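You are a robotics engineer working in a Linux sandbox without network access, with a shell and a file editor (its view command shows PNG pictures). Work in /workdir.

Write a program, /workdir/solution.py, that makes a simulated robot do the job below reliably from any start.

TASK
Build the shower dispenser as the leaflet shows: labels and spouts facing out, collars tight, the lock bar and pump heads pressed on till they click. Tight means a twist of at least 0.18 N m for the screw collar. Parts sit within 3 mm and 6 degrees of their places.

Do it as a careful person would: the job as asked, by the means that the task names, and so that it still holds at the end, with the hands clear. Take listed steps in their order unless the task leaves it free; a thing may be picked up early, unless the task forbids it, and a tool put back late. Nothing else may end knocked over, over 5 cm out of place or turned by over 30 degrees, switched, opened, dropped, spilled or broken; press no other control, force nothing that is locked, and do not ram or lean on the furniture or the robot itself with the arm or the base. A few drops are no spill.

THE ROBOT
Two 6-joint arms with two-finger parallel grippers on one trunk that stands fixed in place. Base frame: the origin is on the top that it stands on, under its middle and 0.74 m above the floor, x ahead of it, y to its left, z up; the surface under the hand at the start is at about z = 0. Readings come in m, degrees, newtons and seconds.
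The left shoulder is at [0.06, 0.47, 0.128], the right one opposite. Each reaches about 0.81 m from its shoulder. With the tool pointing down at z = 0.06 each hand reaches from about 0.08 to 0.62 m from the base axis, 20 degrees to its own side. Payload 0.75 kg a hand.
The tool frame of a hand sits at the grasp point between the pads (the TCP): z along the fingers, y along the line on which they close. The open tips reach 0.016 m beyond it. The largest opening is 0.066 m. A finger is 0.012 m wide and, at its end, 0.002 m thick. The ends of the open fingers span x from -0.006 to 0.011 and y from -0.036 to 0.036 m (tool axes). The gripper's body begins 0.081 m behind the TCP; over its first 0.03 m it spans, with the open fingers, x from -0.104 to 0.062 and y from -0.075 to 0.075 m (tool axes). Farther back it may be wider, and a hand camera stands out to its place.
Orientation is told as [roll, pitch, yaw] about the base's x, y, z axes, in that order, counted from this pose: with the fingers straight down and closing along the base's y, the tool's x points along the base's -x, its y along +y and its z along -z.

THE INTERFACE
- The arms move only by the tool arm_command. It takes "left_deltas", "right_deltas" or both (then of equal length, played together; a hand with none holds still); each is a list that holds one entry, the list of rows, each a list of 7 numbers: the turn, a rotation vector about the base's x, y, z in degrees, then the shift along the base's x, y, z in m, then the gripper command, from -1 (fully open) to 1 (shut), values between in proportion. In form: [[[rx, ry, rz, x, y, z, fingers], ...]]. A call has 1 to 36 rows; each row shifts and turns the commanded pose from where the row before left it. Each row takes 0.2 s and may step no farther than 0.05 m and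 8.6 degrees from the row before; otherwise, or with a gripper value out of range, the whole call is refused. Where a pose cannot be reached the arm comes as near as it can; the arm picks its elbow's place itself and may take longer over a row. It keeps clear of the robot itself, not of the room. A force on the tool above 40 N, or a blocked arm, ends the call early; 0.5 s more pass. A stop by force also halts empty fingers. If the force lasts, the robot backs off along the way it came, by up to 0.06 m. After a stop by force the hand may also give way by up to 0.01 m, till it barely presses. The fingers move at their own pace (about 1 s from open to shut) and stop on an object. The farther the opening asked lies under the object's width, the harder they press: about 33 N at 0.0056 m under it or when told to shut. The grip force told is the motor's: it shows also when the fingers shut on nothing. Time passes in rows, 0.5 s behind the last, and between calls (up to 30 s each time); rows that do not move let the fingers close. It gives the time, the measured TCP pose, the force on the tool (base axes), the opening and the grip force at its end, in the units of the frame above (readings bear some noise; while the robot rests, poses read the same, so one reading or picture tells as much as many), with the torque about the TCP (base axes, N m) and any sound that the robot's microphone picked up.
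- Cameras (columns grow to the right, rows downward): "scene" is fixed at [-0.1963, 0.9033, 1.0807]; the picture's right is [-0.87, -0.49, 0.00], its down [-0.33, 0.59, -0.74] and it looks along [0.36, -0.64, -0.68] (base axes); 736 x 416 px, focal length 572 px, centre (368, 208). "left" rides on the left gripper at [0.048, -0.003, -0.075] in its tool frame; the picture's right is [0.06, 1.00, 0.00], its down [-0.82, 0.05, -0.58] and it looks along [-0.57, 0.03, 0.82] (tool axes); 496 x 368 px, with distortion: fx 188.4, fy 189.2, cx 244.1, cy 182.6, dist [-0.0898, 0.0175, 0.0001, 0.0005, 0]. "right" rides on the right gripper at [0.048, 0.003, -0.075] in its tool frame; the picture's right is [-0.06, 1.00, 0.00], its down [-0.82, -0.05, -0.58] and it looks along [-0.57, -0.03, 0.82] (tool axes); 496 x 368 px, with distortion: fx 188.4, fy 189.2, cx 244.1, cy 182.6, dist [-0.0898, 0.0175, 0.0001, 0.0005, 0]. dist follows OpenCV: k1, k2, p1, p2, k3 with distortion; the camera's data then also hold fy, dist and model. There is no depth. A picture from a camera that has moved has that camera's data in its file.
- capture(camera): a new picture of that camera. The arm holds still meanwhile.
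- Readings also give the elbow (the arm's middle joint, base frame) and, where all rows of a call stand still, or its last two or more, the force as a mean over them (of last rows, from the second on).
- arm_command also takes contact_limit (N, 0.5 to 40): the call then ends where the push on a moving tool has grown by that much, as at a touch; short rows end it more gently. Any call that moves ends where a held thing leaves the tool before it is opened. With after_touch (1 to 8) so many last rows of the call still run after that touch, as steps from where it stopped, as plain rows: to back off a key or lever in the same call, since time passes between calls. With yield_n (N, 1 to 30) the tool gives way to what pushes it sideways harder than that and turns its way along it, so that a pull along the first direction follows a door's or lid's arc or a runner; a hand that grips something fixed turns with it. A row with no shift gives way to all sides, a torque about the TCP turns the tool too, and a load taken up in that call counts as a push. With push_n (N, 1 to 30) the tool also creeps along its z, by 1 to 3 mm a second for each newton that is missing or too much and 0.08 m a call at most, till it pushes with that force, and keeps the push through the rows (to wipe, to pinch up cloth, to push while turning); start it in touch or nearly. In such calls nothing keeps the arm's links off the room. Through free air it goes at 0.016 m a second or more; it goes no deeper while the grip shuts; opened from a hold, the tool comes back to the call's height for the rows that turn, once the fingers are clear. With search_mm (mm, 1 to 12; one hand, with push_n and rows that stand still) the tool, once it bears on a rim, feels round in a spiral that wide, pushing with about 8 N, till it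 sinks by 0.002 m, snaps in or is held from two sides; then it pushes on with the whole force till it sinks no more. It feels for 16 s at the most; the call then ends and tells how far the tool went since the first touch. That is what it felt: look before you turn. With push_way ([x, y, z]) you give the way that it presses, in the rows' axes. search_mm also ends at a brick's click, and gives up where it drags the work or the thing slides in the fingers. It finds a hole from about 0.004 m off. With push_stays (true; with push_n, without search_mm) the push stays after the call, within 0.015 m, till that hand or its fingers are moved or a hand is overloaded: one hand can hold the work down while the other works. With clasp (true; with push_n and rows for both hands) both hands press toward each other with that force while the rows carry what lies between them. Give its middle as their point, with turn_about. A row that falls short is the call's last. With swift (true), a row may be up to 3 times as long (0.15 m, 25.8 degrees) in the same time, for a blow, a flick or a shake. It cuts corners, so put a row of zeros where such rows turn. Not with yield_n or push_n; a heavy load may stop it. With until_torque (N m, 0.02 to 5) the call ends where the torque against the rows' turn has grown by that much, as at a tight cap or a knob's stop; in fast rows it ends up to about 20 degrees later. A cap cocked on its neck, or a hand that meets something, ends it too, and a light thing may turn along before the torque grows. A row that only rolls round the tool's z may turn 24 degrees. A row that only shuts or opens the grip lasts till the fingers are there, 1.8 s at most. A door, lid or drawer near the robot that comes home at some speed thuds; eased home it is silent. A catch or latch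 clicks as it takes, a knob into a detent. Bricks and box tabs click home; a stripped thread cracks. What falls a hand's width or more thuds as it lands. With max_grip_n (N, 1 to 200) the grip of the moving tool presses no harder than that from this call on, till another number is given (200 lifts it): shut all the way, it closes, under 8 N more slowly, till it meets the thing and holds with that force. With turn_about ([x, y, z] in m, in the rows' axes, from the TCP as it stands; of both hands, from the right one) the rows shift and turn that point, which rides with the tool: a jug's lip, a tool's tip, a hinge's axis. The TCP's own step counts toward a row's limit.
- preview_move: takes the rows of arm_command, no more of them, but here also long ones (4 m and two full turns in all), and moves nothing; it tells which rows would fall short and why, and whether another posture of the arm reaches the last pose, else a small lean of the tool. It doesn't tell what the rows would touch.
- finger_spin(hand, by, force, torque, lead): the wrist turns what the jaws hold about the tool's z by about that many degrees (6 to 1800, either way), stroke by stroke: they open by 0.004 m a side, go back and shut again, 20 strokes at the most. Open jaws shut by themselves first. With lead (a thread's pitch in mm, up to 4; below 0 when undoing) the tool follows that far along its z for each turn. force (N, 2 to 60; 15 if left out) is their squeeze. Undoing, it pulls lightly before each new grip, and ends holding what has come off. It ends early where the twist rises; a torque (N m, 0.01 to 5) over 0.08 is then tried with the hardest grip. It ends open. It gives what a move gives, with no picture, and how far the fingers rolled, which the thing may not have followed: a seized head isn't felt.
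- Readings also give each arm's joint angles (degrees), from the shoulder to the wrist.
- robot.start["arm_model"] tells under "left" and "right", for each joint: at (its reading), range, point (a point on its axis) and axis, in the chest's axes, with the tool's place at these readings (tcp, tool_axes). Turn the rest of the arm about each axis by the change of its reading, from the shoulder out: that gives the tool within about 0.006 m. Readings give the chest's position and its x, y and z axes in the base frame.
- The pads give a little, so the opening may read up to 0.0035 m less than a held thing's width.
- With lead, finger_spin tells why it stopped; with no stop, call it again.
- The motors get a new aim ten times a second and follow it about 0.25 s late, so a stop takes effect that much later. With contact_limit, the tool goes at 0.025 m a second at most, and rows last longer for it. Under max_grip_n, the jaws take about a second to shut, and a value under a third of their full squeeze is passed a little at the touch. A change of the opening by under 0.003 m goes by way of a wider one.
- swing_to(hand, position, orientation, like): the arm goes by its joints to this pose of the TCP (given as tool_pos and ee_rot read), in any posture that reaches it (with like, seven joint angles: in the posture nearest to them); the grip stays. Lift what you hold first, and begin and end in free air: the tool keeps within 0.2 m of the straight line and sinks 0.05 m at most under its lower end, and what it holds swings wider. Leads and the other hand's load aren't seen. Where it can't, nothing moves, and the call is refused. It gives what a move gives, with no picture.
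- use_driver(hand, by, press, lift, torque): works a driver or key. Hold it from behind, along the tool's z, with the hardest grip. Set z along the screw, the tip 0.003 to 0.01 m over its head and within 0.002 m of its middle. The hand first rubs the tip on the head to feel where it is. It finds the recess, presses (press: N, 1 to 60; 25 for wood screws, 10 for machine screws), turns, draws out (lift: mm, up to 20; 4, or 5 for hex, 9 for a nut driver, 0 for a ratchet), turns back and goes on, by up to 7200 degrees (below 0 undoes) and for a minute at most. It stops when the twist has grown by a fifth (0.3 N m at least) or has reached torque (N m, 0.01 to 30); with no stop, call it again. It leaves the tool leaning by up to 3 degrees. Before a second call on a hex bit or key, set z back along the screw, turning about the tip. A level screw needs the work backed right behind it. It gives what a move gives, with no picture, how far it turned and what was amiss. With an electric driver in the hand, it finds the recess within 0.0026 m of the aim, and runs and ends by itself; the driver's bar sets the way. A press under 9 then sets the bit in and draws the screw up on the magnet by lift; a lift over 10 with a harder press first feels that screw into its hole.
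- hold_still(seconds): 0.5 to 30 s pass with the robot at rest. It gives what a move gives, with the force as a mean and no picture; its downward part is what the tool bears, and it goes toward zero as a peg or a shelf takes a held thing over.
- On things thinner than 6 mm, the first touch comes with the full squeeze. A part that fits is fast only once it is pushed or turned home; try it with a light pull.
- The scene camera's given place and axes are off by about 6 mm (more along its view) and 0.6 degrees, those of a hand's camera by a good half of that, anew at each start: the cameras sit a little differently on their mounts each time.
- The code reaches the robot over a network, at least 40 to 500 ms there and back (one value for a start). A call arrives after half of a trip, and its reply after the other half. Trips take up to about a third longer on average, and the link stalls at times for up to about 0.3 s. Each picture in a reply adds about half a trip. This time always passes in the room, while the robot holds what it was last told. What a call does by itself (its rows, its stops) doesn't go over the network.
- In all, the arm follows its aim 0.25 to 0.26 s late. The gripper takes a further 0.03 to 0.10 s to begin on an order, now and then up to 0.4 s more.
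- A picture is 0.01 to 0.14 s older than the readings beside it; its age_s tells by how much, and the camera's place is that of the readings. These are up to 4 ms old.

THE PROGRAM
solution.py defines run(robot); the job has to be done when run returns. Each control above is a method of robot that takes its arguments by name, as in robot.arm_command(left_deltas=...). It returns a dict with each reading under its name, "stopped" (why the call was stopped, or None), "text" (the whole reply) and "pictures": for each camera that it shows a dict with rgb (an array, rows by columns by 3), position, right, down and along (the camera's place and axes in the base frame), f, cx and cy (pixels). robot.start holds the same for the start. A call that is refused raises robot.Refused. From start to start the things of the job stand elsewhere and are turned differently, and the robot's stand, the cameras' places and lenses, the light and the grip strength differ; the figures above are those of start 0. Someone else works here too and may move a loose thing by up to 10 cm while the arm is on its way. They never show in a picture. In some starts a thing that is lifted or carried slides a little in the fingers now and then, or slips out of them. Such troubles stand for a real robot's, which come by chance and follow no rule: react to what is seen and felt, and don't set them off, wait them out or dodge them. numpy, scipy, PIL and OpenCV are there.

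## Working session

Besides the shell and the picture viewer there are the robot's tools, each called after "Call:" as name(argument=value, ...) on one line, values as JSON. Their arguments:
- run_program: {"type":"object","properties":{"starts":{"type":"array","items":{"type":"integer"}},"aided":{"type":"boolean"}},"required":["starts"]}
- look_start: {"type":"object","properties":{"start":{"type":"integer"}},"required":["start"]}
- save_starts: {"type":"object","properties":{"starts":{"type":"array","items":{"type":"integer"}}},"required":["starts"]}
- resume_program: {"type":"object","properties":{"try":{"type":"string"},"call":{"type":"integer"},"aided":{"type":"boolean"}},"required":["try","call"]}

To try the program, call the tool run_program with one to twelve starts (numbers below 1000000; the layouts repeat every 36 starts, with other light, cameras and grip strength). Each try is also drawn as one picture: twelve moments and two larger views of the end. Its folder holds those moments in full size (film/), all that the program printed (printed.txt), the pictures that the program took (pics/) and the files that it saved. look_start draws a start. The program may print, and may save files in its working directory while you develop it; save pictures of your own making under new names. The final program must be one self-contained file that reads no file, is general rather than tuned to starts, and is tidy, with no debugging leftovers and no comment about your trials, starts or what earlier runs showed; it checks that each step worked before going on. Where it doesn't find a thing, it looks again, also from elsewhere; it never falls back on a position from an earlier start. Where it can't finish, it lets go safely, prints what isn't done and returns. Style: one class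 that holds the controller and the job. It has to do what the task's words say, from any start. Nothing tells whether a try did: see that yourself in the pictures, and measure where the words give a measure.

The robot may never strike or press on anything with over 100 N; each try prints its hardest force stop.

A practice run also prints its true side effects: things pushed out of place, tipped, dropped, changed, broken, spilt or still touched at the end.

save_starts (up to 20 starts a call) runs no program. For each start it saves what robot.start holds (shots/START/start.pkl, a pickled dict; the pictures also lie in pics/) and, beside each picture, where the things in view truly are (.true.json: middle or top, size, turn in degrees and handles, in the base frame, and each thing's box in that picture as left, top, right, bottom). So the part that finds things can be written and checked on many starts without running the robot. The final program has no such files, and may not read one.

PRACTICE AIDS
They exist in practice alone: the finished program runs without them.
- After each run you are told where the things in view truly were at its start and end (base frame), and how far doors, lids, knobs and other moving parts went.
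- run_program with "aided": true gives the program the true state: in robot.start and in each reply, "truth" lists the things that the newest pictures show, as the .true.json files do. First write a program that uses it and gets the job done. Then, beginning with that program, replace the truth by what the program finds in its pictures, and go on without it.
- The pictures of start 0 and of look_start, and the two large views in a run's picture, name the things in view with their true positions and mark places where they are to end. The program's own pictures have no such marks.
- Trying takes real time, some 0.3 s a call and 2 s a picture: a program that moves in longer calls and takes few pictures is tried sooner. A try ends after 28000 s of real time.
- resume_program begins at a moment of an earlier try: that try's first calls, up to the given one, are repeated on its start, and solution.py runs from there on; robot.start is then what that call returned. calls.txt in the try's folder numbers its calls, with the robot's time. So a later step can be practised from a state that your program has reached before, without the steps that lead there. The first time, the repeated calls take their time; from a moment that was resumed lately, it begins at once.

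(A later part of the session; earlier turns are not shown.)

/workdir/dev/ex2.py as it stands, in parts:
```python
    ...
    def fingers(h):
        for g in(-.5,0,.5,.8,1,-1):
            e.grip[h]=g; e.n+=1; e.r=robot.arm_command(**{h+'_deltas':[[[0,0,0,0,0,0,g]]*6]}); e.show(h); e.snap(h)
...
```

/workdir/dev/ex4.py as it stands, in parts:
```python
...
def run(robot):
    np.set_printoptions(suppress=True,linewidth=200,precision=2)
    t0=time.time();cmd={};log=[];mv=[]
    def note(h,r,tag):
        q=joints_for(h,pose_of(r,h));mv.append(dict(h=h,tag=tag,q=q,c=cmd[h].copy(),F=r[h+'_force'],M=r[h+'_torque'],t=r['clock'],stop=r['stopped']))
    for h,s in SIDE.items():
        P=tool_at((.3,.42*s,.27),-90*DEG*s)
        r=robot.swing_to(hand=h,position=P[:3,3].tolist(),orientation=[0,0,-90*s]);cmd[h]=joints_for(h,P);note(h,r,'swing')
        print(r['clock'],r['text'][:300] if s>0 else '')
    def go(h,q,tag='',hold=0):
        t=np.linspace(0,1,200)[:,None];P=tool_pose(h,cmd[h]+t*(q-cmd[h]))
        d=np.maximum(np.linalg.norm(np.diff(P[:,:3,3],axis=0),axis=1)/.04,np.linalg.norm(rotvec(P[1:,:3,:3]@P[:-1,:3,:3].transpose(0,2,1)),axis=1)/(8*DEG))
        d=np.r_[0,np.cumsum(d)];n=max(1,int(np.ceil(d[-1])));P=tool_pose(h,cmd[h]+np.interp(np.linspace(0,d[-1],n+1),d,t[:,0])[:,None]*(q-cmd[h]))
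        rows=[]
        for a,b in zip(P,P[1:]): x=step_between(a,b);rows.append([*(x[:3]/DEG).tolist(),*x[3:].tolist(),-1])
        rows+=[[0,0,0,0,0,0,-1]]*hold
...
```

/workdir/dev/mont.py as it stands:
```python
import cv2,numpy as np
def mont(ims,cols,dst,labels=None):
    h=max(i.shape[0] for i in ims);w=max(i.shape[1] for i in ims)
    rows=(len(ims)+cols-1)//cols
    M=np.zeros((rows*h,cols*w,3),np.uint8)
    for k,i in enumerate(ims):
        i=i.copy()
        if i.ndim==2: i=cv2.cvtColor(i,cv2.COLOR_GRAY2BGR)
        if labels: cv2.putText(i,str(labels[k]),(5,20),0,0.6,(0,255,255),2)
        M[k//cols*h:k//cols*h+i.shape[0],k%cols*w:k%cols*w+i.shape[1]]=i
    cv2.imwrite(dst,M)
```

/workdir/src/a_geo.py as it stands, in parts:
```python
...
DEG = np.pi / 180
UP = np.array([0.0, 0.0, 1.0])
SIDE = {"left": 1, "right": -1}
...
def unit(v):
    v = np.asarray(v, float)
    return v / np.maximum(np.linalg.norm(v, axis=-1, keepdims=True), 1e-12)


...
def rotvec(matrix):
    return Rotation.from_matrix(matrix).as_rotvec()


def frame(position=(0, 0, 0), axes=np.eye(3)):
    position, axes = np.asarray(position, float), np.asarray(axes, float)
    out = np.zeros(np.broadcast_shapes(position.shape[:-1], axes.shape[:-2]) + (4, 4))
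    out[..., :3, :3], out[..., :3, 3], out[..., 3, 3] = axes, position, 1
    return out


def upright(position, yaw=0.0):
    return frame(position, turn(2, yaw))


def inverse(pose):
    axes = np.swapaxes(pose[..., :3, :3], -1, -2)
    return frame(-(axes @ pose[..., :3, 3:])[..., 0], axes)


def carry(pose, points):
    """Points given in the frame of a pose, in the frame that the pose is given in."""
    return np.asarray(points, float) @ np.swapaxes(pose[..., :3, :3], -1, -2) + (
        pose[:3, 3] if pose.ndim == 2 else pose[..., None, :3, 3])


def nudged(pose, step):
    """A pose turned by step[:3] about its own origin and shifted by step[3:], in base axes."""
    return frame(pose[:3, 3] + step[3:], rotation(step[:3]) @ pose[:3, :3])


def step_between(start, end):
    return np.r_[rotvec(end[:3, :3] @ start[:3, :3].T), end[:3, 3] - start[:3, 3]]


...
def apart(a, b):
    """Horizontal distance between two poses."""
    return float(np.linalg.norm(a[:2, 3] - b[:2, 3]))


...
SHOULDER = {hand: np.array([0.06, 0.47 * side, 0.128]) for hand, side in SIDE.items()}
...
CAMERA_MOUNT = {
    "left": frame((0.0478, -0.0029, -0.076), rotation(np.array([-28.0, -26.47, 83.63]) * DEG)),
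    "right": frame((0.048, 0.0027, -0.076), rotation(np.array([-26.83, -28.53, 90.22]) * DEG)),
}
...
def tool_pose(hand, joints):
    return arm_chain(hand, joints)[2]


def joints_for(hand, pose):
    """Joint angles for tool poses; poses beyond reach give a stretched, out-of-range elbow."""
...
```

```bash
cd /workdir; sed -n 2,47p runs/007_start35/printed.txt | sed -e 's/  */ /g' | cut -c1-125
```

```text
arrive err [ 2. -1.7 -0.9] [-0.7 1.6 -0.5] cmd-q [ 0.78 -1.02 1.43 -1.13 -1.76 0.07] q [ 62.65 24.44 55.52 1.11 101.42 -26.68
hold err [ 1.8 -1.8 -1.1] [-0.7 1.6 -0.5] cmd-q [ 0.77 -0.96 1.3 -1.13 -1.68 0.05] q [ 62.67 24.39 55.65 1.11 101.35 -26.66] 
fix err [-0.5 2. -6.2] [-0.7 0.6 0.4] cmd-q [ 0.71 -1.89 1.59 -1.37 -1.93 0.39] q [ 63.51 24.38 56.64 0.2 99.92 -26.9 ] [5.1,
fix err [ 0. 0.4 -0.4] [ 0.1 -0.2 0.4] cmd-q [ 0.64 -1.76 1.32 -1.26 -1.59 0.74] q [ 63.51 23.34 57.16 -0.16 99.35 -26.96] [4
fix err [-0.3 -0.4 0. ] [-0.1 -0.1 0.1] cmd-q [ 0.58 -1.67 1.17 -1.13 -1.57 0.79] q [ 63.5 23.34 57.09 -0.16 99.66 -26.67] [0
fix err [-0.6 -0.3 0.2] [-0. -0.1 -0.2] cmd-q [ 0.49 -1.5 0.94 -1.04 -1.47 0.52] q [ 63.52 23.26 57.18 -0.12 99.56 -26.34] [2
fix err [-0.5 -0.2 0.4] [-0. -0.1 -0.2] cmd-q [ 0.4 -1.38 0.84 -0.94 -1.44 0.25] q [ 63.52 23.3 57.07 -0.12 99.62 -26.35] [1.
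step0+1 err [-1. -1. 0.3] [ 0.1 -0.1 -0.4] cmd-q [ 0.41 -1.06 0.31 -0.98 -1.15 0.05] q [ 63.34 23.15 57.33 -0.07 99.42 -26.31
step0+1 err [-0.8 -1.2 0.7] [ 0.1 -0.1 -0.5] cmd-q [ 0.44 -1.06 0.39 -0.98 -1.23 -0.02] q [ 63.15 23.32 56.99 -0.07 99.6 -26.
step0+1 err [-1. -1.4 2.6] [ 0.3 -0.2 -0.5] cmd-q [ 0.42 -0.88 0.47 -0.97 -1.28 -0.04] q [ 63. 23.31 56.64 -0.07 99.74 -26.56
step0+1 err [-1.2 -1.7 3.7] [ 0.4 -0.3 -0.5] cmd-q [ 0.4 -0.72 0.43 -0.92 -1.26 -0.06] q [ 62.86 23.32 56.4 -0.11 99.82 -26.7
step0-1 err [ 0.5 -1.8 3.8] [ 0.5 -0.3 -0.5] cmd-q [ 0.61 -0.82 0.6 -0.97 -1.25 0.15] q [ 62.81 23.25 56.5 -0.07 99.71 -26.74
step0-1 err [ 1.7 -1.7 3.9] [ 0.5 -0.3 -0.5] cmd-q [ 0.74 -0.98 0.88 -0.98 -1.36 0.28] q [ 62.85 23.24 56.5 -0.07 99.72 -26.7
step0-1 err [ 1.6 -0.9 3.5] [ 0.5 -0.3 -0.4] cmd-q [ 0.69 -1.13 1.03 -0.98 -1.36 0.32] q [ 63.07 23.22 56.61 -0.07 99.63 -26.
step0-1 err [ 1.5 -0.4 1.8] [ 0.4 -0.2 -0.4] cmd-q [ 0.67 -1.27 0.92 -1.03 -1.24 0.3 ] q [ 63.25 23.19 56.98 -0.03 99.42 -26.
step0-1 err [ 2.4 -0.4 1.2] [ 0.3 -0.2 -0.4] cmd-q [ 0.75 -1.42 1.04 -0.99 -1.3 0.39] q [ 63.33 23.17 57.12 -0.07 99.39 -26.3
step0-1 err [1.6 0.2 0.8] [ 0.2 -0.1 -0.4] cmd-q [ 0.65 -1.56 1.19 -1.04 -1.43 0.29] q [ 63.6 23.15 57.24 -0.03 99.43 -26.05]
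step0+1 err [0.1 0.2 0.8] [ 0.2 -0.1 -0.4] cmd-q [ 0.49 -1.4 0.93 -1.04 -1.34 0.12] q [ 63.6 23.15 57.24 -0.03 99.43 -26.05] 
step0+1 err [-0.5 -0.4 1.1] [ 0.3 -0.1 -0.4] cmd-q [ 0.47 -1.13 0.56 -1.08 -1.16 0.1 ] q [ 63.45 23.05 57.34 0.02 99.34 -26.1
step1+1 err [-0.3 -2. 1.3] [ 0.3 -0.2 -0.4] cmd-q [ 0.54 -0.75 0.02 -0.99 -0.94 0.18] q [ 63.46 23.02 57.35 -0.07 99.31 -26.1
step1+1 err [-0.1 -2.8 4.5] [ 0.6 -0.3 -0.4] cmd-q [ 0.62 -0.46 0.16 -1.03 -1.07 0.25] q [ 63.46 23.06 56.66 -0.03 99.65 -26.
step1+1 err [ 0.2 -3.6 6.6] [ 0.9 -0.4 -0.4] cmd-q [ 0.72 -0.12 0.04 -1.08 -0.97 0.33] q [ 63.45 23.08 56.23 0.01 99.75 -26.1
step1+1 err [ 0.3 -4. 7.3] [ 1. -0.5 -0.4] cmd-q [ 0.73 0.05 -0.1 -1.04 -0.86 0.34] q [ 63.51 23.26 55.81 -0.03 99.85 -26.13]
step1-1 err [ 0.3 -2.4 7.3] [ 1. -0.5 -0.4] cmd-q [ 0.64 -0.32 0.5 -1.03 -1.09 0.26] q [ 63.52 23.28 55.77 -0.03 99.87 -26.12
step1-1 err [ 0.3 -0.9 7.3] [ 1. -0.5 -0.4] cmd-q [ 0.56 -0.67 1.05 -1.03 -1.29 0.18] q [ 63.52 23.28 55.77 -0.03 99.87 -26.1
step1-1 err [ 0.1 -0.2 5.2] [ 0.7 -0.3 -0.4] cmd-q [ 0.52 -1.03 1.21 -1.08 -1.45 0.14] q [ 63.48 23.29 56.16 0.02 99.83 -26.1
step1-1 err [0. 1. 3.] [ 0.5 -0.2 -0.4] cmd-q [ 0.45 -1.39 1.35 -1.07 -1.46 0.07] q [ 63.47 23.31 56.56 0.02 99.64 -26.17] [3
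step1-1 err [0.3 1.5 0.6] [ 0.2 -0.1 -0.4] cmd-q [ 0.43 -1.71 1.38 -1.03 -1.49 0.07] q [ 63.4 23.29 57.05 -0.03 99.47 -26.24]
step1-1 err [0. 1.4 0.5] [ 0.1 -0.1 -0.4] cmd-q [ 0.39 -1.72 1.37 -0.98 -1.56 0.04] q [ 63.37 22.96 57.59 -0.07 99.35 -26.29]
step1+1 err [ 0. -0.2 0.7] [ 0.1 -0.1 -0.4] cmd-q [ 0.48 -1.37 0.87 -0.98 -1.4 0.12] q [ 63.36 22.95 57.57 -0.07 99.38 -26.29
step1+1 err [ 0.1 -1.6 0.9] [ 0.2 -0.1 -0.4] cmd-q [ 0.58 -0.99 0.31 -1.03 -1.13 0.22] q [ 63.34 22.91 57.59 -0.03 99.31 -26.
step2+1 err [ 0. -1.8 1. ] [ 0.2 -0.1 -0.4] cmd-q [ 0.58 -0.94 0.24 -1.03 -1.12 0.21] q [ 63.34 22.92 57.26 -0.03 99.63 -26.3
step2+1 err [ 0. -1.7 1.3] [ 0.3 -0.1 -0.4] cmd-q [ 0.6 -0.89 0.23 -1.08 -1.06 0.21] q [ 63.32 22.95 56.88 0.02 99.9 -26.32] 
step2+1 err [-0.2 -1.9 1. ] [ 0.3 -0.1 -0.4] cmd-q [ 0.58 -0.8 0.03 -1.08 -0.95 0.19] q [ 63.33 22.94 56.66 0.02 100.13 -26.3
step2+1 err [-0.2 -2.1 1.8] [ 0.4 -0.2 -0.4] cmd-q [ 0.58 -0.67 -0.03 -1.03 -0.89 0.18] q [ 63.34 22.88 56.31 -0.03 100.41 -2
step2-1 err [-0.3 -1.9 4.6] [ 0.5 -0.3 -0.4] cmd-q [ 0.53 -0.72 0.6 -0.99 -1.33 0.16] q [ 63.38 22.86 56.09 -0.07 100.51 -26.
step2-1 err [ 0.1 -1. 5. ] [ 0.7 -0.3 -0.4] cmd-q [ 0.57 -0.84 0.86 -1.08 -1.3 0.18] q [ 63.35 22.9 56.24 0.02 100.14 -26.29]
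step2-1 err [ 0.2 -0.9 4.9] [ 0.7 -0.3 -0.4] cmd-q [ 0.57 -0.86 0.88 -1.07 -1.29 0.19] q [ 63.35 22.85 56.62 0.02 99.8 -26.29
step2-1 err [ 0.4 -0.5 6. ] [ 0.8 -0.4 -0.4] cmd-q [ 0.55 -0.91 1.17 -1.03 -1.4 0.18] q [ 63.37 22.83 56.74 -0.03 99.58 -26.2
step2-1 err [ 0.4 -0.5 5.1] [ 0.7 -0.3 -0.4] cmd-q [ 0.57 -0.99 1.11 -1.07 -1.4 0.2 ] q [ 63.35 22.84 57.19 0.02 99.25 -26.29
step2-1 err [ 0.5 -0.5 4.2] [ 0.7 -0.3 -0.4] cmd-q [ 0.58 -0.96 0.89 -1.07 -1.21 0.22] q [ 63.34 22.74 57.8 0.02 98.73 -26.3 
step2+1 err [ 0.5 -0.5 2.5] [ 0.7 -0.3 -0.4] cmd-q [ 0.58 -0.88 0.45 -1.07 -0.84 0.21] q [ 63.34 22.73 57.86 0.02 98.69 -26.3
step2+1 err [-0.3 -1.7 1.2] [ 0.3 -0.1 -0.4] cmd-q [ 0.56 -0.86 0.16 -1.08 -1.02 0.19] q [ 63.36 22.78 57.75 0.02 99.2 -26.28
z-0.02 err [0.5 0.1 0.9] [ 0.2 -0.1 -0.4] cmd-q [ 0.53 -1.46 1.03 -1.02 -1.39 0.24] q [ 63.39 22.68 61.81 -0.03 95.32 -26.26]
z-0.02 err [ 0.4 -0.6 0.4] [ 0.2 -0.1 -0.4] cmd-q [ 0.56 -1.33 0.74 -1.02 -1.22 0.34] q [ 63.36 22.23 66.43 -0.03 91.15 -26.2
z0.04 err [-0.7 -2.6 4.6] [ 0.7 -0.3 -0.4] cmd-q [ 0.57 -0.36 0.03 -1.07 -0.94 0.19] q [ 63.35 22.28 57.88 0.02 99.12 -26.29]
```

```bash
cd /workdir; cat > dev/t.py <<'E'
import sys;sys.path.insert(0,'src')
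from a_geo import *
import pickle,glob
np.set_printoptions(suppress=True,linewidth=250,precision=2,sign=' ',floatmode='fixed')
A=[pickle.load(open(f,'rb')) for f in sorted(glob.glob('runs/008_*/log.pkl'))]
I=[0]+list(range(2,25))
print(np.array([A[0][1][i]['c'][0]/DEG for i in I]).round().astype(int))
for a in A[:8]:
    mv=a[1];print(np.array([(mv[i]['c']-mv[i]['q'])[0]/DEG for i in I]))
print('tangential force')
for a in A[:3]:
    mv=a[1];print(np.array([np.dot(mv[i]['F'],[-np.sin(mv[i]['q'][0]),np.cos(mv[i]['q'][0]),0])*np.linalg.norm((tool_pose('left',mv[i]['q'])[:3,3]-SHOULDER['left'])[:2]) for i in I]))
print(np.diff([A[0][1][i]['t'] for i in I]));print(np.diff([A[1][1][i]['t'] for i in I]));print(np.diff([A[2][1][i]['t'] for i in I]))
E
python3 dev/t.py; head -12 runs/008_start3/calls.txt | cut -c1-200
```

```text
[-12   7 -28 -53 -64 -67 -78 -57 -51 -66 -63 -63 -40  -4 -48 -47 -49 -47 -49 -15 -14 -16 -14 -16]
[ 0.21  0.35  0.37  0.23 -0.08 -0.23 -0.11  0.10  0.79  0.03  0.39 -0.05 -0.21  0.14 -0.00  0.12 -0.21 -0.01 -0.02 -0.41 -0.51 -0.53 -0.02 -0.16]
[ 0.20 -0.14 -0.16 -0.18  0.04 -0.15 -0.16 -0.19 -0.14 -0.08 -0.06 -0.09 -0.04  0.11 -0.37 -0.25 -0.19 -0.17 -0.14 -0.02 -0.01 -0.17 -0.19 -0.32]
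[-0.17  0.33 -0.08 -0.18 -0.11 -0.34 -0.26 -0.19  0.14 -0.14 -0.05  0.02 -0.22  0.06 -0.10  0.05  0.04  0.12 -0.08 -0.02 -0.24 -0.44 -0.31 -0.23]
[ 0.22 -0.05 -0.45 -0.03  0.31 -0.08 -0.12 -0.19  0.03 -0.04  0.23  0.23 -0.38 -0.34 -0.41 -0.29 -0.33 -0.26 -0.40  0.14 -0.16 -0.46 -0.00 -0.21]
[ 0.17  0.37 -0.39 -0.35  0.23 -0.14 -0.35 -0.13 -0.58 -0.21  0.17 -0.09 -0.17  0.39  0.15  0.28 -0.30 -0.20 -0.08  0.07  0.02 -0.15 -0.08 -0.26]
[ 0.04  0.01 -0.68 -0.08  0.11  0.06 -0.24 -0.17  0.27 -0.17  0.04 -0.11 -0.30  0.13 -0.17  0.02 -0.17 -0.04  0.04 -0.05 -0.03 -0.50  0.13 -0.10]
[-0.02  0.29  0.07  0.03  0.14 -0.11  0.01 -0.11  0.07 -0.40 -0.18 -0.07  0.06  0.04 -0.21  0.11  0.01 -0.19 -0.21 -0.05 -0.33 -0.46 -0.29 -0.23]
[ 0.29  0.38 -0.18  0.02  0.06 -0.06 -0.13 -0.17 -0.48 -0.16  0.06  0.02 -0.02 -0.44 -0.34 -0.19 -0.15  0.04 -0.16  0.30  0.15 -0.18  0.14 -0.22]
tangential force
[-0.13 -0.16  0.22  0.11  0.50  0.12  0.61  0.18 -0.18  0.19 -0.24  0.16 -0.28 -0.31  0.04 -0.16 -0.04  0.07 -0.33  0.23 -0.13 -0.17  0.12  0.02]
[ 0.02  0.06  0.03  0.21  0.00 -0.54  0.26 -0.13 -0.30  0.15 -0.12 -0.15  0.15 -0.12 -0.05  0.03 -0.15 -0.09 -0.26 -0.08  0.10  0.10 -0.10  0.17]
[-0.06  0.01  0.36  0.01  0.04  0.24  0.21  0.18 -0.17  0.09  0.09 -0.02 -0.17 -0.23  0.10 -0.10 -0.39 -0.16  0.07 -0.20 -0.13  0.29  0.04 -0.36]
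[ 4.70  2.90  2.90  2.60  2.40  3.90  2.80  3.00  5.80  3.10  2.70  2.70  3.40  3.20  1.40  1.50  1.40  1.30  2.20  1.50  1.30  1.50  1.50]
[ 4.20  2.30  2.30  2.00  2.00  3.30  2.10  2.40  5.10  2.40  2.00  2.20  2.70  2.70  1.10  1.10  1.20  1.10  2.00  1.10  1.10  1.10  1.10]
[ 3.20  1.90  1.90  1.80  1.60  2.90  1.70  2.10  4.80  2.10  1.80  1.70  2.40  2.30  1.00  1.00  1.00  1.00  1.90  1.00  1.00  1.00  1.00]
1 2.4 s swing_to
2 4.9 s swing_to
3 6.2 s arm_command
4 6.3 s capture
5 8.1 s arm_command
6 8.2 s capture
7 10.0 s arm_command
8 10.1 s capture
9 11.8 s arm_command
10 11.9 s capture
11 13.3 s arm_command
12 13.4 s capture
```

```bash
cd /workdir; cat > dev/v1.py <<'E'
import sys;sys.path.insert(0,'dev')
import pickle,glob,cv2,numpy as np
from mont import mont
F=sorted(glob.glob('runs/008_*/log.pkl'));A=[pickle.load(open(f,'rb'))[0] for f in F]
mont([a[k]['pic']['rgb'][:250,:,::-1] for a,k in zip(A,[3,16,3,16,2,15,3,16,9,22,14,1])],3,'v/a.png',[f[14:-8] for f in F])
E
python3 dev/v1.py
```

```text
(no output)
```

View /workdir/v/a.png

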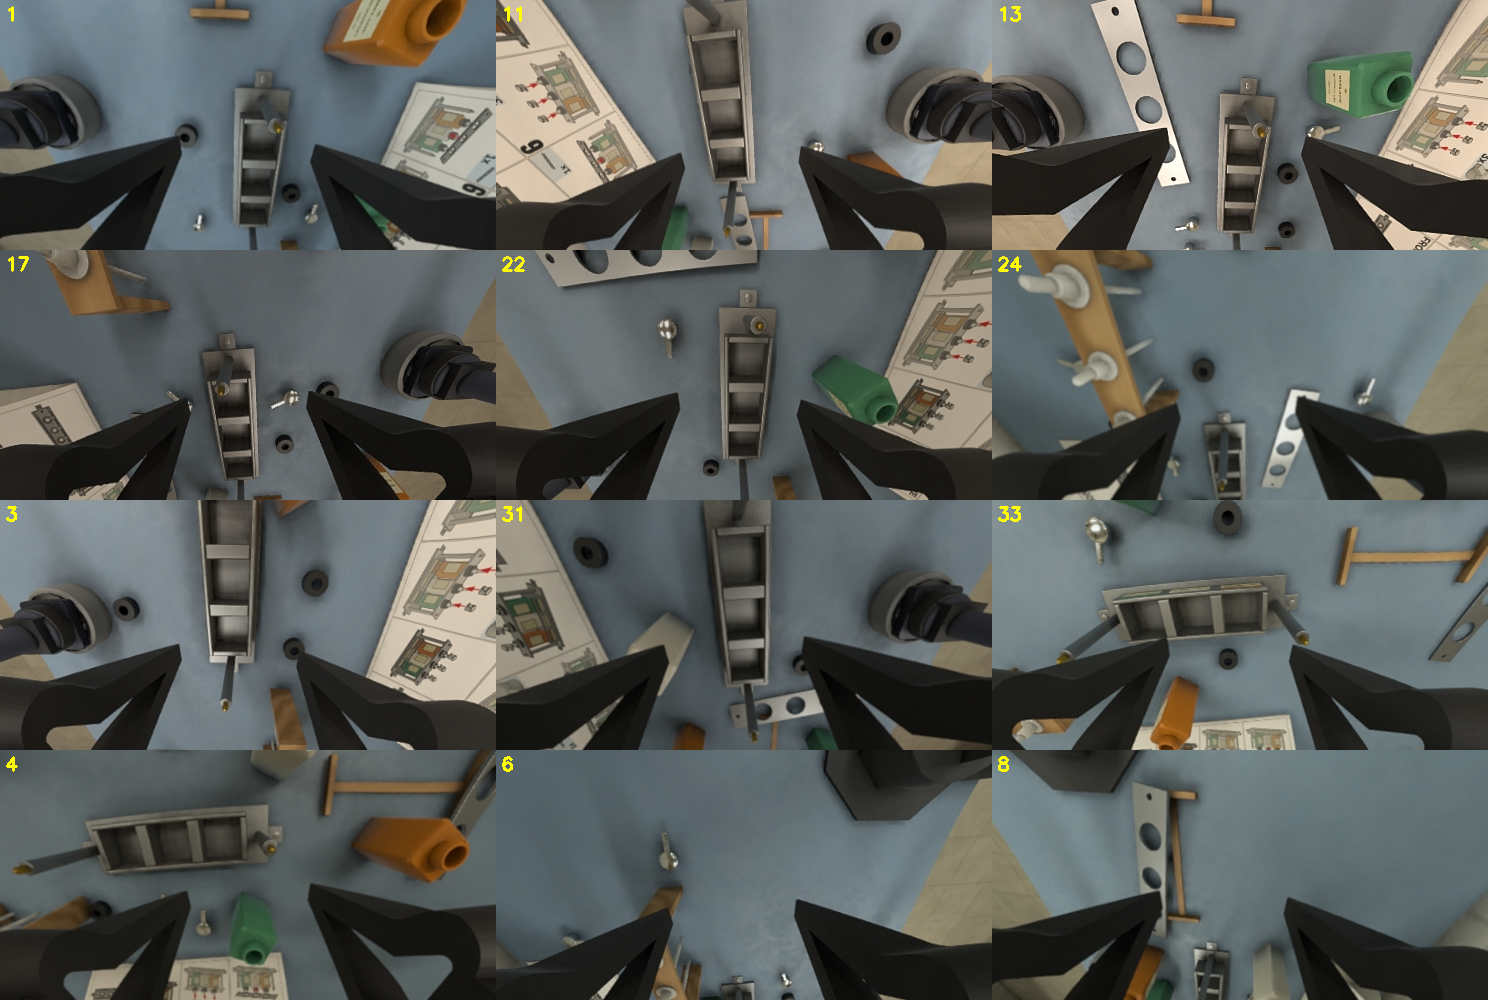

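```bash
cd /workdir; cat > dev/v1.py <<'E'
import sys;sys.path.insert(0,'dev')
import pickle,glob,cv2,numpy as np
from mont import mont
np.set_printoptions(precision=2,suppress=True)
F=sorted(glob.glob('runs/008_*/log.pkl'));A=[pickle.load(open(f,'rb'))[0] for f in F]
ims=[]
for a,k in zip(A,[3,16,3,16,2,15,3,16,9,22,14,1]):
    meds=[]
    for l in a:
        if l['cam']!=a[k]['cam']: continue
        g=np.log(cv2.GaussianBlur(l['pic']['rgb'].astype(np.float32),(0,0),.8)+10);t=g[:135,60:-60].reshape(-1,3);w=t[:,0]-t[:,2]
        m=w<np.quantile(w,.5);meds.append(np.median(t[m],0))
    meds=np.array(meds);m=np.median(meds,0)
    print(np.exp(m)-10,'warm',np.sort(meds[:,0]-meds[:,2])[[0,3,6,9,12]],'lum',np.sort(meds[:,1])[[0,6,12]])
    g=np.log(cv2.GaussianBlur(a[k]['pic']['rgb'].astype(np.float32),(0,0),.8)+10)-m
    w=(g[...,0]-g[...,2])[:250]
    ims.append(cv2.applyColorMap(np.clip((w+.15)/.9*255,0,255).astype(np.uint8),cv2.COLORMAP_TURBO))
mont(ims,3,'v/a.png',[f[14:-8] for f in F])
E
python3 dev/v1.py
```

```text
[104.31 122.74 134.83] warm [-0.25 -0.24 -0.24 -0.23 -0.22] lum [4.83 4.89 4.98]
[123.98 133.49 137.97] warm [-0.11 -0.1  -0.1  -0.09 -0.09] lum [4.9  4.97 5.08]
[120.8  129.22 132.42] warm [-0.09 -0.09 -0.08 -0.08 -0.08] lum [4.88 4.94 5.05]
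[84.98 92.51 96.5 ] warm [-0.13 -0.11 -0.11 -0.11 -0.1 ] lum [4.5  4.63 4.67]
[83.72 91.64 93.45] warm [-0.11 -0.1  -0.1  -0.09 -0.08] lum [4.55 4.62 4.71]
[100.16 116.59 121.78] warm [-0.2  -0.18 -0.18 -0.17 -0.17] lum [4.76 4.84 4.93]
[112.66 124.19 130.12] warm [-0.14 -0.13 -0.13 -0.13 -0.11] lum [4.81 4.9  4.95]
[ 85.96  97.42 102.39] warm [-0.16 -0.16 -0.15 -0.15 -0.12] lum [4.59 4.68 4.73]
[116.91 133.17 137.45] warm [-0.15 -0.15 -0.15 -0.14 -0.13] lum [4.83 4.96 5.01]
[82.24 93.44 91.87] warm [-0.11 -0.1  -0.1  -0.09 -0.09] lum [4.57 4.64 4.7 ]
[ 88.36 103.15 109.33] warm [-0.19 -0.18 -0.18 -0.17 -0.15] lum [4.68 4.73 4.87]
[101.85 118.64 122.06] warm [-0.17 -0.17 -0.16 -0.16 -0.15] lum [4.78 4.86 4.99]
```

View /workdir/v/a.png

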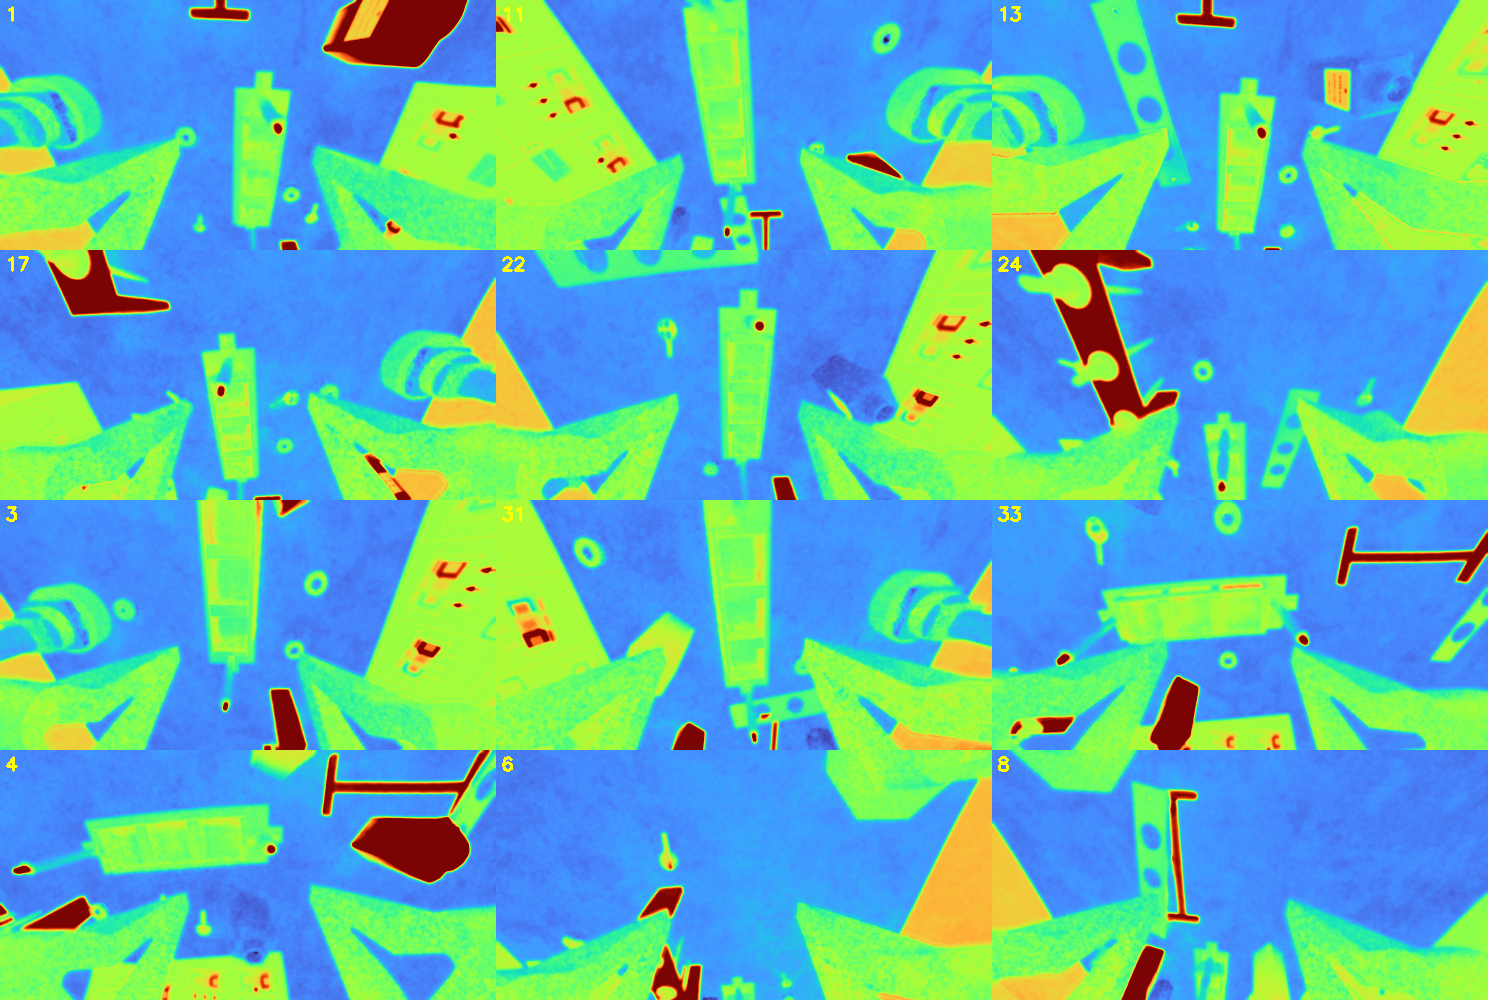

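```bash
cd /workdir; cat > src/b_shape.py <<'E'


# ------------------------------------------------------------------ shapes
# An edge sample is: point, direction, outward normal, radius of the rod that it is the
# silhouette of, and contrast (1: lighter inside, -1: darker inside, 0: either).
# A solid is: centre, half sizes, and 1 for a cylinder about z or 0 for a box.

def samples(points, direction, outward, radius, contrast):
    count = len(points)
    return np.c_[points, np.broadcast_to(direction, (count, 3)), np.broadcast_to(outward, (count, 3)),
                 np.broadcast_to(radius, count), np.full(count, contrast)]


def between(a, b, count):
    a, b = np.asarray(a, float), np.asarray(b, float)
    return a + np.multiply.outer((np.arange(count) + 0.5) / count, b - a)


def circle(z, radius, count, x=0.0, y=0.0, arc=(0, 2 * np.pi)):
    angle = between(*arc, count)
    return np.c_[x + radius * np.cos(angle), y + radius * np.sin(angle), np.full(count, z)]


def lattice(xs, ys, zs):
    return np.stack(np.meshgrid(xs, ys, zs, indexing="ij"), -1).reshape(-1, 3).astype(float)


def line(a, b, count, outward=(0, 0, 0), contrast=0):
    return samples(between(a, b, count), unit(np.subtract(b, a)), outward, 0, contrast)


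def ring(z, radius, count, contrast=0, x=0.0, y=0.0, arc=(0, 2 * np.pi)):
    outward = circle(0, 1, count, arc=arc)
    return samples(circle(z, radius, count, x, y, arc), np.cross(UP, outward), outward, 0, contrast)


def rod(a, b, radius, count, contrast=0):
    return np.vstack([samples(between(a, b, count), unit(np.subtract(b, a)), (0, 0, 0), side * radius, contrast)
                      for side in (-1, 1)])


def rectangle(x, y, z, along_x, along_y, contrast=0, shift=0.0):
    return np.vstack(
        [line((-x, shift + k * y, z), (x, shift + k * y, z), along_x, (0, k, 0), contrast) for k in (-1, 1)]
        + [line((k * x, shift - y, z), (k * x, shift + y, z), along_y, (k, 0, 0), contrast) for k in (-1, 1)])


def block(half_x, half_y, bottom, top, x=0.0, y=0.0):
    return [x, y, (bottom + top) / 2, half_x, half_y, (top - bottom) / 2, 0]


def cylinder(radius, bottom, top, x=0.0, y=0.0):
    return [x, y, (bottom + top) / 2, radius, radius, (top - bottom) / 2, 1]


def shape(edges, solids, probes=(), period=2 * np.pi, yaws=1, cell=0.005):
    """probes: (points, colour, weight) that a search tests; period: of the shape's symmetry."""
    return Record(edges=np.vstack(edges), solids=np.array(solids, float).reshape(-1, 7), probes=probes,
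                  period=period, yaws=yaws, cell=cell)


BAY_PITCH, POST_Y, POST_TOP, PIN_TOP, CRADLE_FLOOR, CRADLE_RIM = 0.068, 0.12, 0.1335, 0.149, 0.007, 0.045


def cradle_shape():
    edges = [rectangle(0.0396, 0.1347, 0.007, 8, 24)]
    solids = [block(0.0396, 0.1347, 0, 0.007)]
    for k in (-1, 1):
        edges += [line((k * 0.0307, -0.1, CRADLE_RIM), (k * 0.0307, 0.1, CRADLE_RIM), 20, (k, 0, 0), 1),
                  line((k * 0.0272, -0.1, CRADLE_RIM), (k * 0.0272, 0.1, CRADLE_RIM), 20, (-k, 0, 0), 1),
                  line((-0.025, k * 0.0951, CRADLE_RIM), (0.025, k * 0.0951, CRADLE_RIM), 8, (0, -k, 0), 1),
                  rectangle(0.025, 0.0069, CRADLE_RIM, 8, 0, 1, k * 0.034),
                  line((-0.0116, k * 0.1566, 0.0036), (0.0116, k * 0.1566, 0.0036), 4, (0, k, 0)),
                  rectangle(0.0116, 0.009, 0.0036, 0, 3, 0, k * 0.147),
                  rod((0, k * POST_Y, 0.05), (0, k * POST_Y, POST_TOP), 0.0069, 10),
                  ring(POST_TOP, 0.0069, 10, 1, y=k * POST_Y),
                  rod((0, k * POST_Y, 0.1355), (0, k * POST_Y, 0.146), 0.003, 3)]
        solids += [block(0.00175, 0.1026, 0, CRADLE_RIM, x=k * 0.02895),
                   block(0.0307, 0.00375, 0, CRADLE_RIM, y=k * 0.09885),
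                   block(0.0307, 0.0069, 0, CRADLE_RIM, y=k * 0.034),
                   cylinder(0.0069, 0, POST_TOP, y=k * POST_Y), cylinder(0.003, POST_TOP, PIN_TOP, y=k * POST_Y)]
    probes = [(lattice([-0.03, 0, 0.03], np.linspace(-0.125, 0.125, 7), [0.007]), "plain", 1),
              (np.r_[lattice([-0.058, 0.058], np.linspace(-0.13, 0.13, 7), [0.007]),
                     lattice([-0.028, 0.028], [-0.15, 0.15], [0.007])], "table", 1)]
    return shape(edges, solids, probes, np.pi, 36, 0.006)


def finger_shape(opening):
    """The outlines of the two fingers as their camera sees them, in the tool frame."""
    edges = []
    for k in (-1, 1):
        at = np.array([0, k * opening / 2, 0]) + FINGER_OUTLINE * (1, k, 1)
        edges += [line(at[0], at[1], 14, (0, 0, 1), -1), line(at[2], at[3], 14, (0, -k, 0), -1)]
    return shape(edges, [])


FINGER_OUTLINE = np.array([(7.3, 1.0, 15.6), (16.0, 17.0, -25.0), (-1.0, -0.5, 13.6), (-17.0, 3.8, -33.4)]) / 1000
FINGER_PARTS = [np.array(corners) / 1000 for corners in (
    [(7.3, 0, 16), (-1, -0.5, 14), (7.3, 2.5, 16), (-1, 2.5, 14),
     (19, 4.8, -40), (19, 23.5, -40), (-24, 5.7, -53), (-24, 23.5, -53)],
    [(26, 5, -44), (26, 24.5, -44), (-24, 5, -53), (-24, 24.5, -53),
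     (21, 6, -75), (21, 24.5, -75), (-18, 6, -75), (-18, 24.5, -75)])]


# ------------------------------------------------------------------ solids

def gather(things):
    """The solids of some things, with the poses that take base points into each one's frame."""
    poses = [thing.pose @ frame(thing.shape.solids[:, :3]) for thing in things]
    solids = np.vstack([np.zeros((0, 7))] + [thing.shape.solids for thing in things])
    return Record(into=inverse(np.concatenate([np.zeros((0, 4, 4))] + poses)),
                  half=solids[:, None, 3:6], round=solids[:, None, 6] > 0)


def distance_to(solids, points):
    """Signed distance from each point to the nearest solid."""
    local = carry(solids.into, points)
    over = np.abs(local) - solids.half
    radial = np.hypot(local[..., 0], local[..., 1]) - solids.half[..., 0]
    over[..., 0] = np.where(solids.round, radial, over[..., 0])
    over[..., 1] = np.where(solids.round, -1, over[..., 1])
    outside = np.maximum(over, 0)
    gap = np.sqrt(np.einsum("snk,snk->sn", outside, outside))
    gap += np.minimum(np.maximum(np.maximum(over[..., 0], over[..., 1]), over[..., 2]), 0)
    return gap.min(0, initial=1.0)


def hidden_by(solids, eye, points, skin=0.0004):
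    """Which points a solid hides from the eye."""
    start = carry(solids.into, eye[None])
    way = carry(solids.into, points) - start
    way[np.abs(way) < 1e-9] = 1e-9
    half = solids.half - skin
    a, b = (-half - start) / way, (half - start) / way
    enter, leave = np.minimum(a, b).max(-1), np.maximum(a, b).min(-1)
    square, mixed = (way[..., :2] ** 2).sum(-1), (way[..., :2] * start[..., :2]).sum(-1)
    root = np.sqrt(np.maximum(mixed ** 2 - square * ((start[..., :2] ** 2).sum(-1) - half[..., 0] ** 2), 0))
    enter = np.where(solids.round, np.maximum(enter, (-mixed - root) / square), enter)
    leave = np.where(solids.round, np.minimum(leave, (-mixed + root) / square), leave)
    return ((enter < leave) & (enter < 1) & (leave > 0)).any(0)
E
cat > src/c_vis.py <<'E'


# ---------------------------------------------------------------- pictures

def project(view, points):
    local = (points - view.pose[:3, 3]) @ view.pose[:3, :3]
    depth = np.maximum(local[..., 2], 1e-3)
    x, y = local[..., 0] / depth, local[..., 1] / depth
    square = np.minimum(x * x + y * y, 6)
    k1, k2, p1, p2 = view.dist[:4]
    gain = 1 + square * (k1 + k2 * square) + 2 * (p1 * y + p2 * x)
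    return np.stack([(x * gain + p2 * square) * view.focal[0] + view.centre[0],
                     (y * gain + p1 * square) * view.focal[1] + view.centre[1]], -1)


def read_map(image, pixels):
    """Values of a one-channel map at pixels; its border row stands for all that lies outside."""
    rows, columns = image.shape
    return image[np.clip(pixels[..., 1] + 0.5, 0, rows - 1).astype(np.intp),
                 np.clip(pixels[..., 0] + 0.5, 0, columns - 1).astype(np.intp)]


def paint_hull(view, mask, corners):
    """Marks what a convex body covers in a picture."""
    first, second = np.triu_indices(len(corners), 1)
    points = between(corners[first], corners[second], 12).reshape(-1, 3)
    local = (np.r_[points, corners] - view.pose[:3, 3]) @ view.pose[:3, :3]
    flat = local[local[:, 2] > 0.003]
    if len(flat) < 3:
        return
    hull = cv2.convexHull((flat[:, :2] / flat[:, 2:]).astype(np.float32))[:, 0]
    rim = np.swapaxes(between(hull, np.roll(hull, -1, 0), 16), 0, 1).reshape(-1, 2)
    pixels = project(view, carry(view.pose, np.c_[np.r_[rim], np.ones(len(rim))]))
    cv2.fillPoly(mask, [np.clip(pixels, -5000, 5000).round().astype(np.int32)], 1)


def finger_mask(view):
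    """Pixels that the fingers or the picture's border spoil."""
    mask = np.zeros(view.image.shape[:2], np.uint8)
    for side in (-1, 1):
        for corners in FINGER_PARTS:
            paint_hull(view, mask, carry(view.tool, corners * (1, side, 1) + (0, side * view.opening / 2, 0)))
    mask = cv2.dilate(mask, np.ones((5, 5)))
    mask[:3] = mask[-12:] = mask[:, :3] = mask[:, -3:] = 1
    return mask


def cover_mask(view, things):
    """Pixels that the fingers or some known things take up."""
    mask = np.zeros_like(view.mask)
    for thing in things:
        for solid in thing.shape.solids:
            corners = (np.r_[circle(-1, 1.08, 8), circle(1, 1.08, 8)] if solid[6]
                       else lattice([-1, 1], [-1, 1], [-1, 1]))
            paint_hull(view, mask, carry(thing.pose, solid[:3] + corners * solid[3:6]))
    return cv2.dilate(mask, np.ones((5, 5))) | view.mask


def log_colours(image):
    return np.log(cv2.GaussianBlur(image, (0, 0), 0.8) + 10)


def table_colour(image):
    """Log colour of the bluish table, from the part of a picture above the fingers."""
    colours = log_colours(image)[:135:2, 40:-40:2].reshape(-1, 3)
    warmth = colours[:, 0] - colours[:, 2]
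    return np.median(colours[warmth < np.quantile(warmth, 0.5)], 0)


def ramp(value, low, high):
    return np.clip((value - low) / (high - low), 0, 1)


def colour_maps(image, table):
    """How well each pixel (0 to 1) fits each colour of the job, judged against the table's."""
    red, green, blue = np.moveaxis(log_colours(image) - table.astype(np.float32), -1, 0)
    warmth, greenness = red - blue, green - (red + blue) / 2
    bluish = ramp(warmth, 0.19, 0.09)
    is_green = ramp(greenness, 0.1, 0.2) * ramp(warmth, 0.4, 0.3)
    plain = (1 - bluish) * ramp(warmth, 0.68, 0.55) * (1 - is_green)
    on_table = bluish * (1 - is_green)
    light = green - np.median(green[on_table > 0.5]) if (on_table > 0.5).any() else green
    dark = ramp(light, -0.3, -0.55)
    shine = ramp(light, 0.3, 0.5) * ramp(warmth, 0.68, 0.55) * (1 - is_green)
    maps = dict(table=on_table * (1 - shine), plain=np.maximum(plain, shine), green=is_green, dark=dark * (1 - is_green),
                pale=np.maximum(plain * ramp(light, -0.6, -0.3), shine),
                wood=ramp(warmth, 0.55, 0.68) * ramp(warmth, 1.45, 1.2), orange=ramp(warmth, 1.0, 1.3))
    maps.update(warmth=warmth, light=light)
    return maps


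def edge_points(edges, pose, eye):
    """Edge samples in the base frame as seen from the eye: points, directions, outward normals."""
    points, along, outward = carry(pose, edges[:, :3]), edges[:, 3:6] @ pose[:3, :3].T, edges[:, 6:9] @ pose[:3, :3].T
    radius = edges[:, 9:10]
    sight = eye - points
    sight -= along * (sight * along).sum(1, keepdims=True)
    span = np.linalg.norm(sight, axis=1, keepdims=True) + 1e-9
    sideways = np.cross(along, sight / span) * np.sign(radius)
    sine = np.minimum(np.abs(radius) / span, 0.99)
    points = points + np.abs(radius) * (sideways * np.sqrt(1 - sine ** 2) + sight / span * sine)
    return points, along, np.where(radius != 0, sideways, outward)


def trace_edges(view, points, along, outward, contrast, reach):
    """Looks across each edge for the picture's own edge: its offset in pixels, normal and weight."""
    pixels = project(view, points)
    tangent = unit(project(view, points + along * 1e-4) - pixels)
    normal = tangent[:, ::-1] * (-1, 1)
    normal *= np.where(((project(view, points + outward * 1e-4) - pixels) * normal).sum(1) < 0, -1, 1)[:, None]
    steps = np.arange(-2 * int(reach + 2), 2 * int(reach + 2) + 1) * 0.5
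    grid = (pixels[:, None, None] + steps[:, None, None] * normal[:, None, None]
            + np.array([-1.0, 0, 1])[:, None] * tangent[:, None, None]).reshape(len(pixels), -1, 2)
    profile = cv2.remap(view.image, grid.astype(np.float32), None, cv2.INTER_CUBIC, borderMode=cv2.BORDER_REPLICATE)
    profile = profile.reshape(len(pixels), len(steps), 3, 3).mean(2)
    slope = (profile[:, 3:] + profile[:, 2:-1] - profile[:, 1:-2] - profile[:, :-3]) / 2
    steps = steps[1:-2] + 0.25
    grey = slope.mean(2)
    strength = np.hypot(np.where(contrast[:, None] == 0, grey, np.maximum(-contrast[:, None] * grey, 0)),
                        2 * np.linalg.norm(slope - grey[..., None], axis=2))
    peak = (strength[:, 1:-1] >= strength[:, :-2]) & (strength[:, 1:-1] > strength[:, 2:])
    merit = peak * np.sqrt(strength[:, 1:-1]) * np.exp(-0.5 * (steps[1:-1] / (0.6 * reach)) ** 2)
    row, best = np.arange(len(pixels)), merit.argmax(1) + 1
    before, at, after = strength[row, best - 1], strength[row, best], strength[row, best + 1]
    offset = steps[best] + 0.25 * (before - after) / np.minimum(before - 2 * at + after, -1e-6)
    weight = ramp(at, 2, 10) * (np.abs(offset) < reach) * (merit.max(1) > 0)
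    return np.clip(offset, -reach, reach), normal, weight


def fit_pose(thing, views, slack, others=(), reaches=(5, 3.5, 2.5, 2, 1.5), prior=None, masked=True):
    """Fits a thing's edges to pictures, within slack (three turns, three shifts) of a prior pose.

    Gives the pose, its covariance, the number of edge samples in view and the share that fit.
    """
    edges, pose = thing.shape.edges, thing.pose
    prior = pose if prior is None else prior
    stiffness = np.diag(1 / np.asarray(slack, float) ** 2) if np.ndim(slack) == 1 else np.linalg.inv(slack)
    blockers = gather(others)
    in_view = []
    for view in views:
        points = edge_points(edges, pose, view.pose[:3, 3])[0]
        pixels = project(view, points)
        free = read_map(view.mask, pixels) == 0 if masked else (pixels[:, 1] > 4) & (pixels[:, 1] < len(view.mask) - 4)
        if free.any():
            free[free] = ~hidden_by(blockers, view.pose[:3, 3], points[free])
        in_view.append(np.flatnonzero(free))
    seen = matched = 0
    information = stiffness
    for reach in reaches:
        information, pull = stiffness.copy(), stiffness @ step_between(pose, prior)
        own = gather([Record(shape=thing.shape, pose=pose)])
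        seen = matched = 0
        for view, chosen in zip(views, in_view):
            if len(chosen) < 4:
                continue
            points, along, outward = edge_points(edges[chosen], pose, view.pose[:3, 3])
            keep = ~hidden_by(own, view.pose[:3, 3], points)
            if not keep.any():
                continue
            points = points[keep]
            offset, normal, weight = trace_edges(view, points, along[keep], outward[keep], edges[chosen[keep], 10], reach)
            pixels = project(view, points)
            gain = ((project(view, points + 1e-5 * np.eye(3)[:, None]) - pixels) * normal).sum(-1).T / 1e-5
            slope = np.c_[np.cross(points - pose[:3, 3], gain), gain]
            trust = weight / (1 + (offset / (0.3 * reach)) ** 2)
            information += slope.T @ (slope * trust[:, None])
            pull += slope.T @ (trust * offset)
            seen += len(points)
            matched += (np.minimum(3 * weight, 1) * (np.abs(offset) < 0.8)).sum()
        pose = nudged(pose, np.linalg.solve(information, pull))
    return Record(pose=pose, spread=np.linalg.inv(information), seen=seen, match=matched / max(seen, 1))


def colour_score(views, masks, probes, poses):
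    """For each pose, how well the pictures' colours agree with a shape's probes (-1 to 1)."""
    total, weights = np.zeros(len(poses)), np.full(len(poses), 0.3)
    for view, mask in zip(views, masks):
        middle = project(view, poses[:, :3, 3])
        near = np.flatnonzero((np.abs(middle - view.centre) < view.centre + 60).all(1))
        agree, count = np.zeros(len(near)), np.zeros(len(near))
        for points, colour, weight in probes:
            pixels = project(view, carry(poses[near], points))
            free = 1 - read_map(mask, pixels)
            value = read_map(view.colours[colour.removeprefix("not ")], pixels)
            agree += weight * (free * (2 * value - 1)).mean(1) * (-1 if colour.startswith("not ") else 1)
            count += weight * free.mean(1)
        whole = sum(weight for _, _, weight in probes)
        weight = (count / whole) ** 2 * np.minimum(0.3 / np.linalg.norm(poses[near, :3, 3] - view.pose[:3, 3], axis=1), 1.5) ** 2
        total[near] += weight * agree / np.maximum(count, 1e-6)
        weights[near] += weight
    return total / weights


def search(model, views, known, area, attitudes=(np.eye(4),), count=4):
    """The best-looking poses for a shape on the table within area (x from, x to, y from, y to)."""
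    masks = [cover_mask(view, known) for view in views]
    cells = lattice(np.arange(area[0], area[1], model.cell), np.arange(area[2], area[3], model.cell), [0])
    found = []
    for attitude in attitudes:
        points, colour, _ = model.probes[0]
        core = carry(attitude, points.mean(0, keepdims=True)) * UP
        merit = colour_score(views, masks, [(core, colour, 1)], frame(cells))
        places = cells[np.argsort(-merit)[:min(1500, (merit > 0).sum())]]
        yaws = np.arange(model.yaws) * model.period / model.yaws
        poses = (upright(places[:, None], yaws) @ attitude).reshape(-1, 4, 4)
        found += zip(colour_score(views, masks, model.probes, poses), poses)
    found.sort(key=lambda pair: -pair[0])
    best = []
    for score, pose in found:
        if score < 0.1 or len(best) == count:
            break
        if all(apart(pose, other.pose) > 0.02 for other in best):
            best.append(Record(shape=model, pose=pose, score=score))
    return best
E
cat > dev/lib.py <<'E'
import sys,pickle,glob,time,json
sys.path.insert(0,'/workdir/dev')
for f in sorted(glob.glob('/workdir/src/[a-z]_*.py')): exec(compile(open(f).read(),f,'exec'),globals())
from mont import mont
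np.set_printoptions(suppress=True,linewidth=220,precision=2)
def mkview(pic,hand,opening,table=None):
    u,_,v=np.linalg.svd(np.c_[pic['right'],pic['down'],pic['along']]);C=frame(pic['position'],u@v)
    w=Record(hand=hand,image=pic['rgb'].astype(np.float32),pose=C,tool=C@inverse(CAMERA_MOUNT[hand]),opening=opening,dist=np.array(pic['dist']),focal=np.array([pic['f'],pic['fy']]),centre=np.array([pic['cx'],pic['cy']]))
    w.joints=joints_for(hand,w.tool);w.mask=finger_mask(w)
    if table is not None: w.colours=colour_maps(w.image,table)
    return w
def draw(v,things,s=2,box=None,gamma=.8,mask=False,others=None):
    x0,y0,x1,y1=box or (0,0,496,368)
    im=(255*(v.image[...,::-1]/255.)**gamma)
    if mask: im[v.mask>0]=im[v.mask>0]*.7+(0,60,0)
    im=cv2.resize(im[y0:y1,x0:x1].astype(np.uint8),None,fx=s,fy=s,interpolation=cv2.INTER_CUBIC)
    S=gather(things if others is None else others)
    for t in things:
        P=edge_points(t.shape.edges,t.pose,v.pose[:3,3])[0];P=P[~hidden_by(S,v.pose[:3,3],P)]
        for u in project(v,P):
            if abs(u).max()<2000: cv2.circle(im,tuple((((u-(x0,y0)+.5)*s-.5)*16).astype(int)),14,(0,0,255),-1,16,4)
    return im
E
cat > dev/t.py <<'E'
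from lib import *
A=[]
for s in range(36):
    st=pickle.load(open(f'shots/{s}/start.pkl','rb'))
    for h in SIDE:
        v=mkview(st['pictures'][h],h,st[h+'_opening']);t=Record(shape=finger_shape(v.opening),pose=v.tool)
        f=fit_pose(t,[v],[.006]*3+[.004]*3,reaches=(16,12,8,5,3,2,2),masked=False);t.pose=f.pose
        d=inverse(v.tool)@f.pose;A.append((v,t,np.r_[rotvec(d[:3,:3])/DEG,d[:3,3]*1e3,f.match]))
X=np.array([a[2] for a in A])
for k in(0,1): print(X[k::2].mean(0),X[k::2].std(0),X[k::2,6].min())
mont([draw(a[0],[a[1]],2,(0,100,496,368),mask=True) for a in A[:4]],2,'v/a.png')
E
python3 dev/t.py
```

```text
[ 0.07  0.07  0.04  0.2  -0.35  1.34  0.97] [0.12 0.09 0.16 2.96 2.2  3.86 0.09] 0.5357142857142857
[ 0.03  0.08 -0.06  0.46 -0.34  1.81  0.98] [0.1  0.1  0.16 2.6  1.82 3.38 0.03] 0.8851239159735081
```

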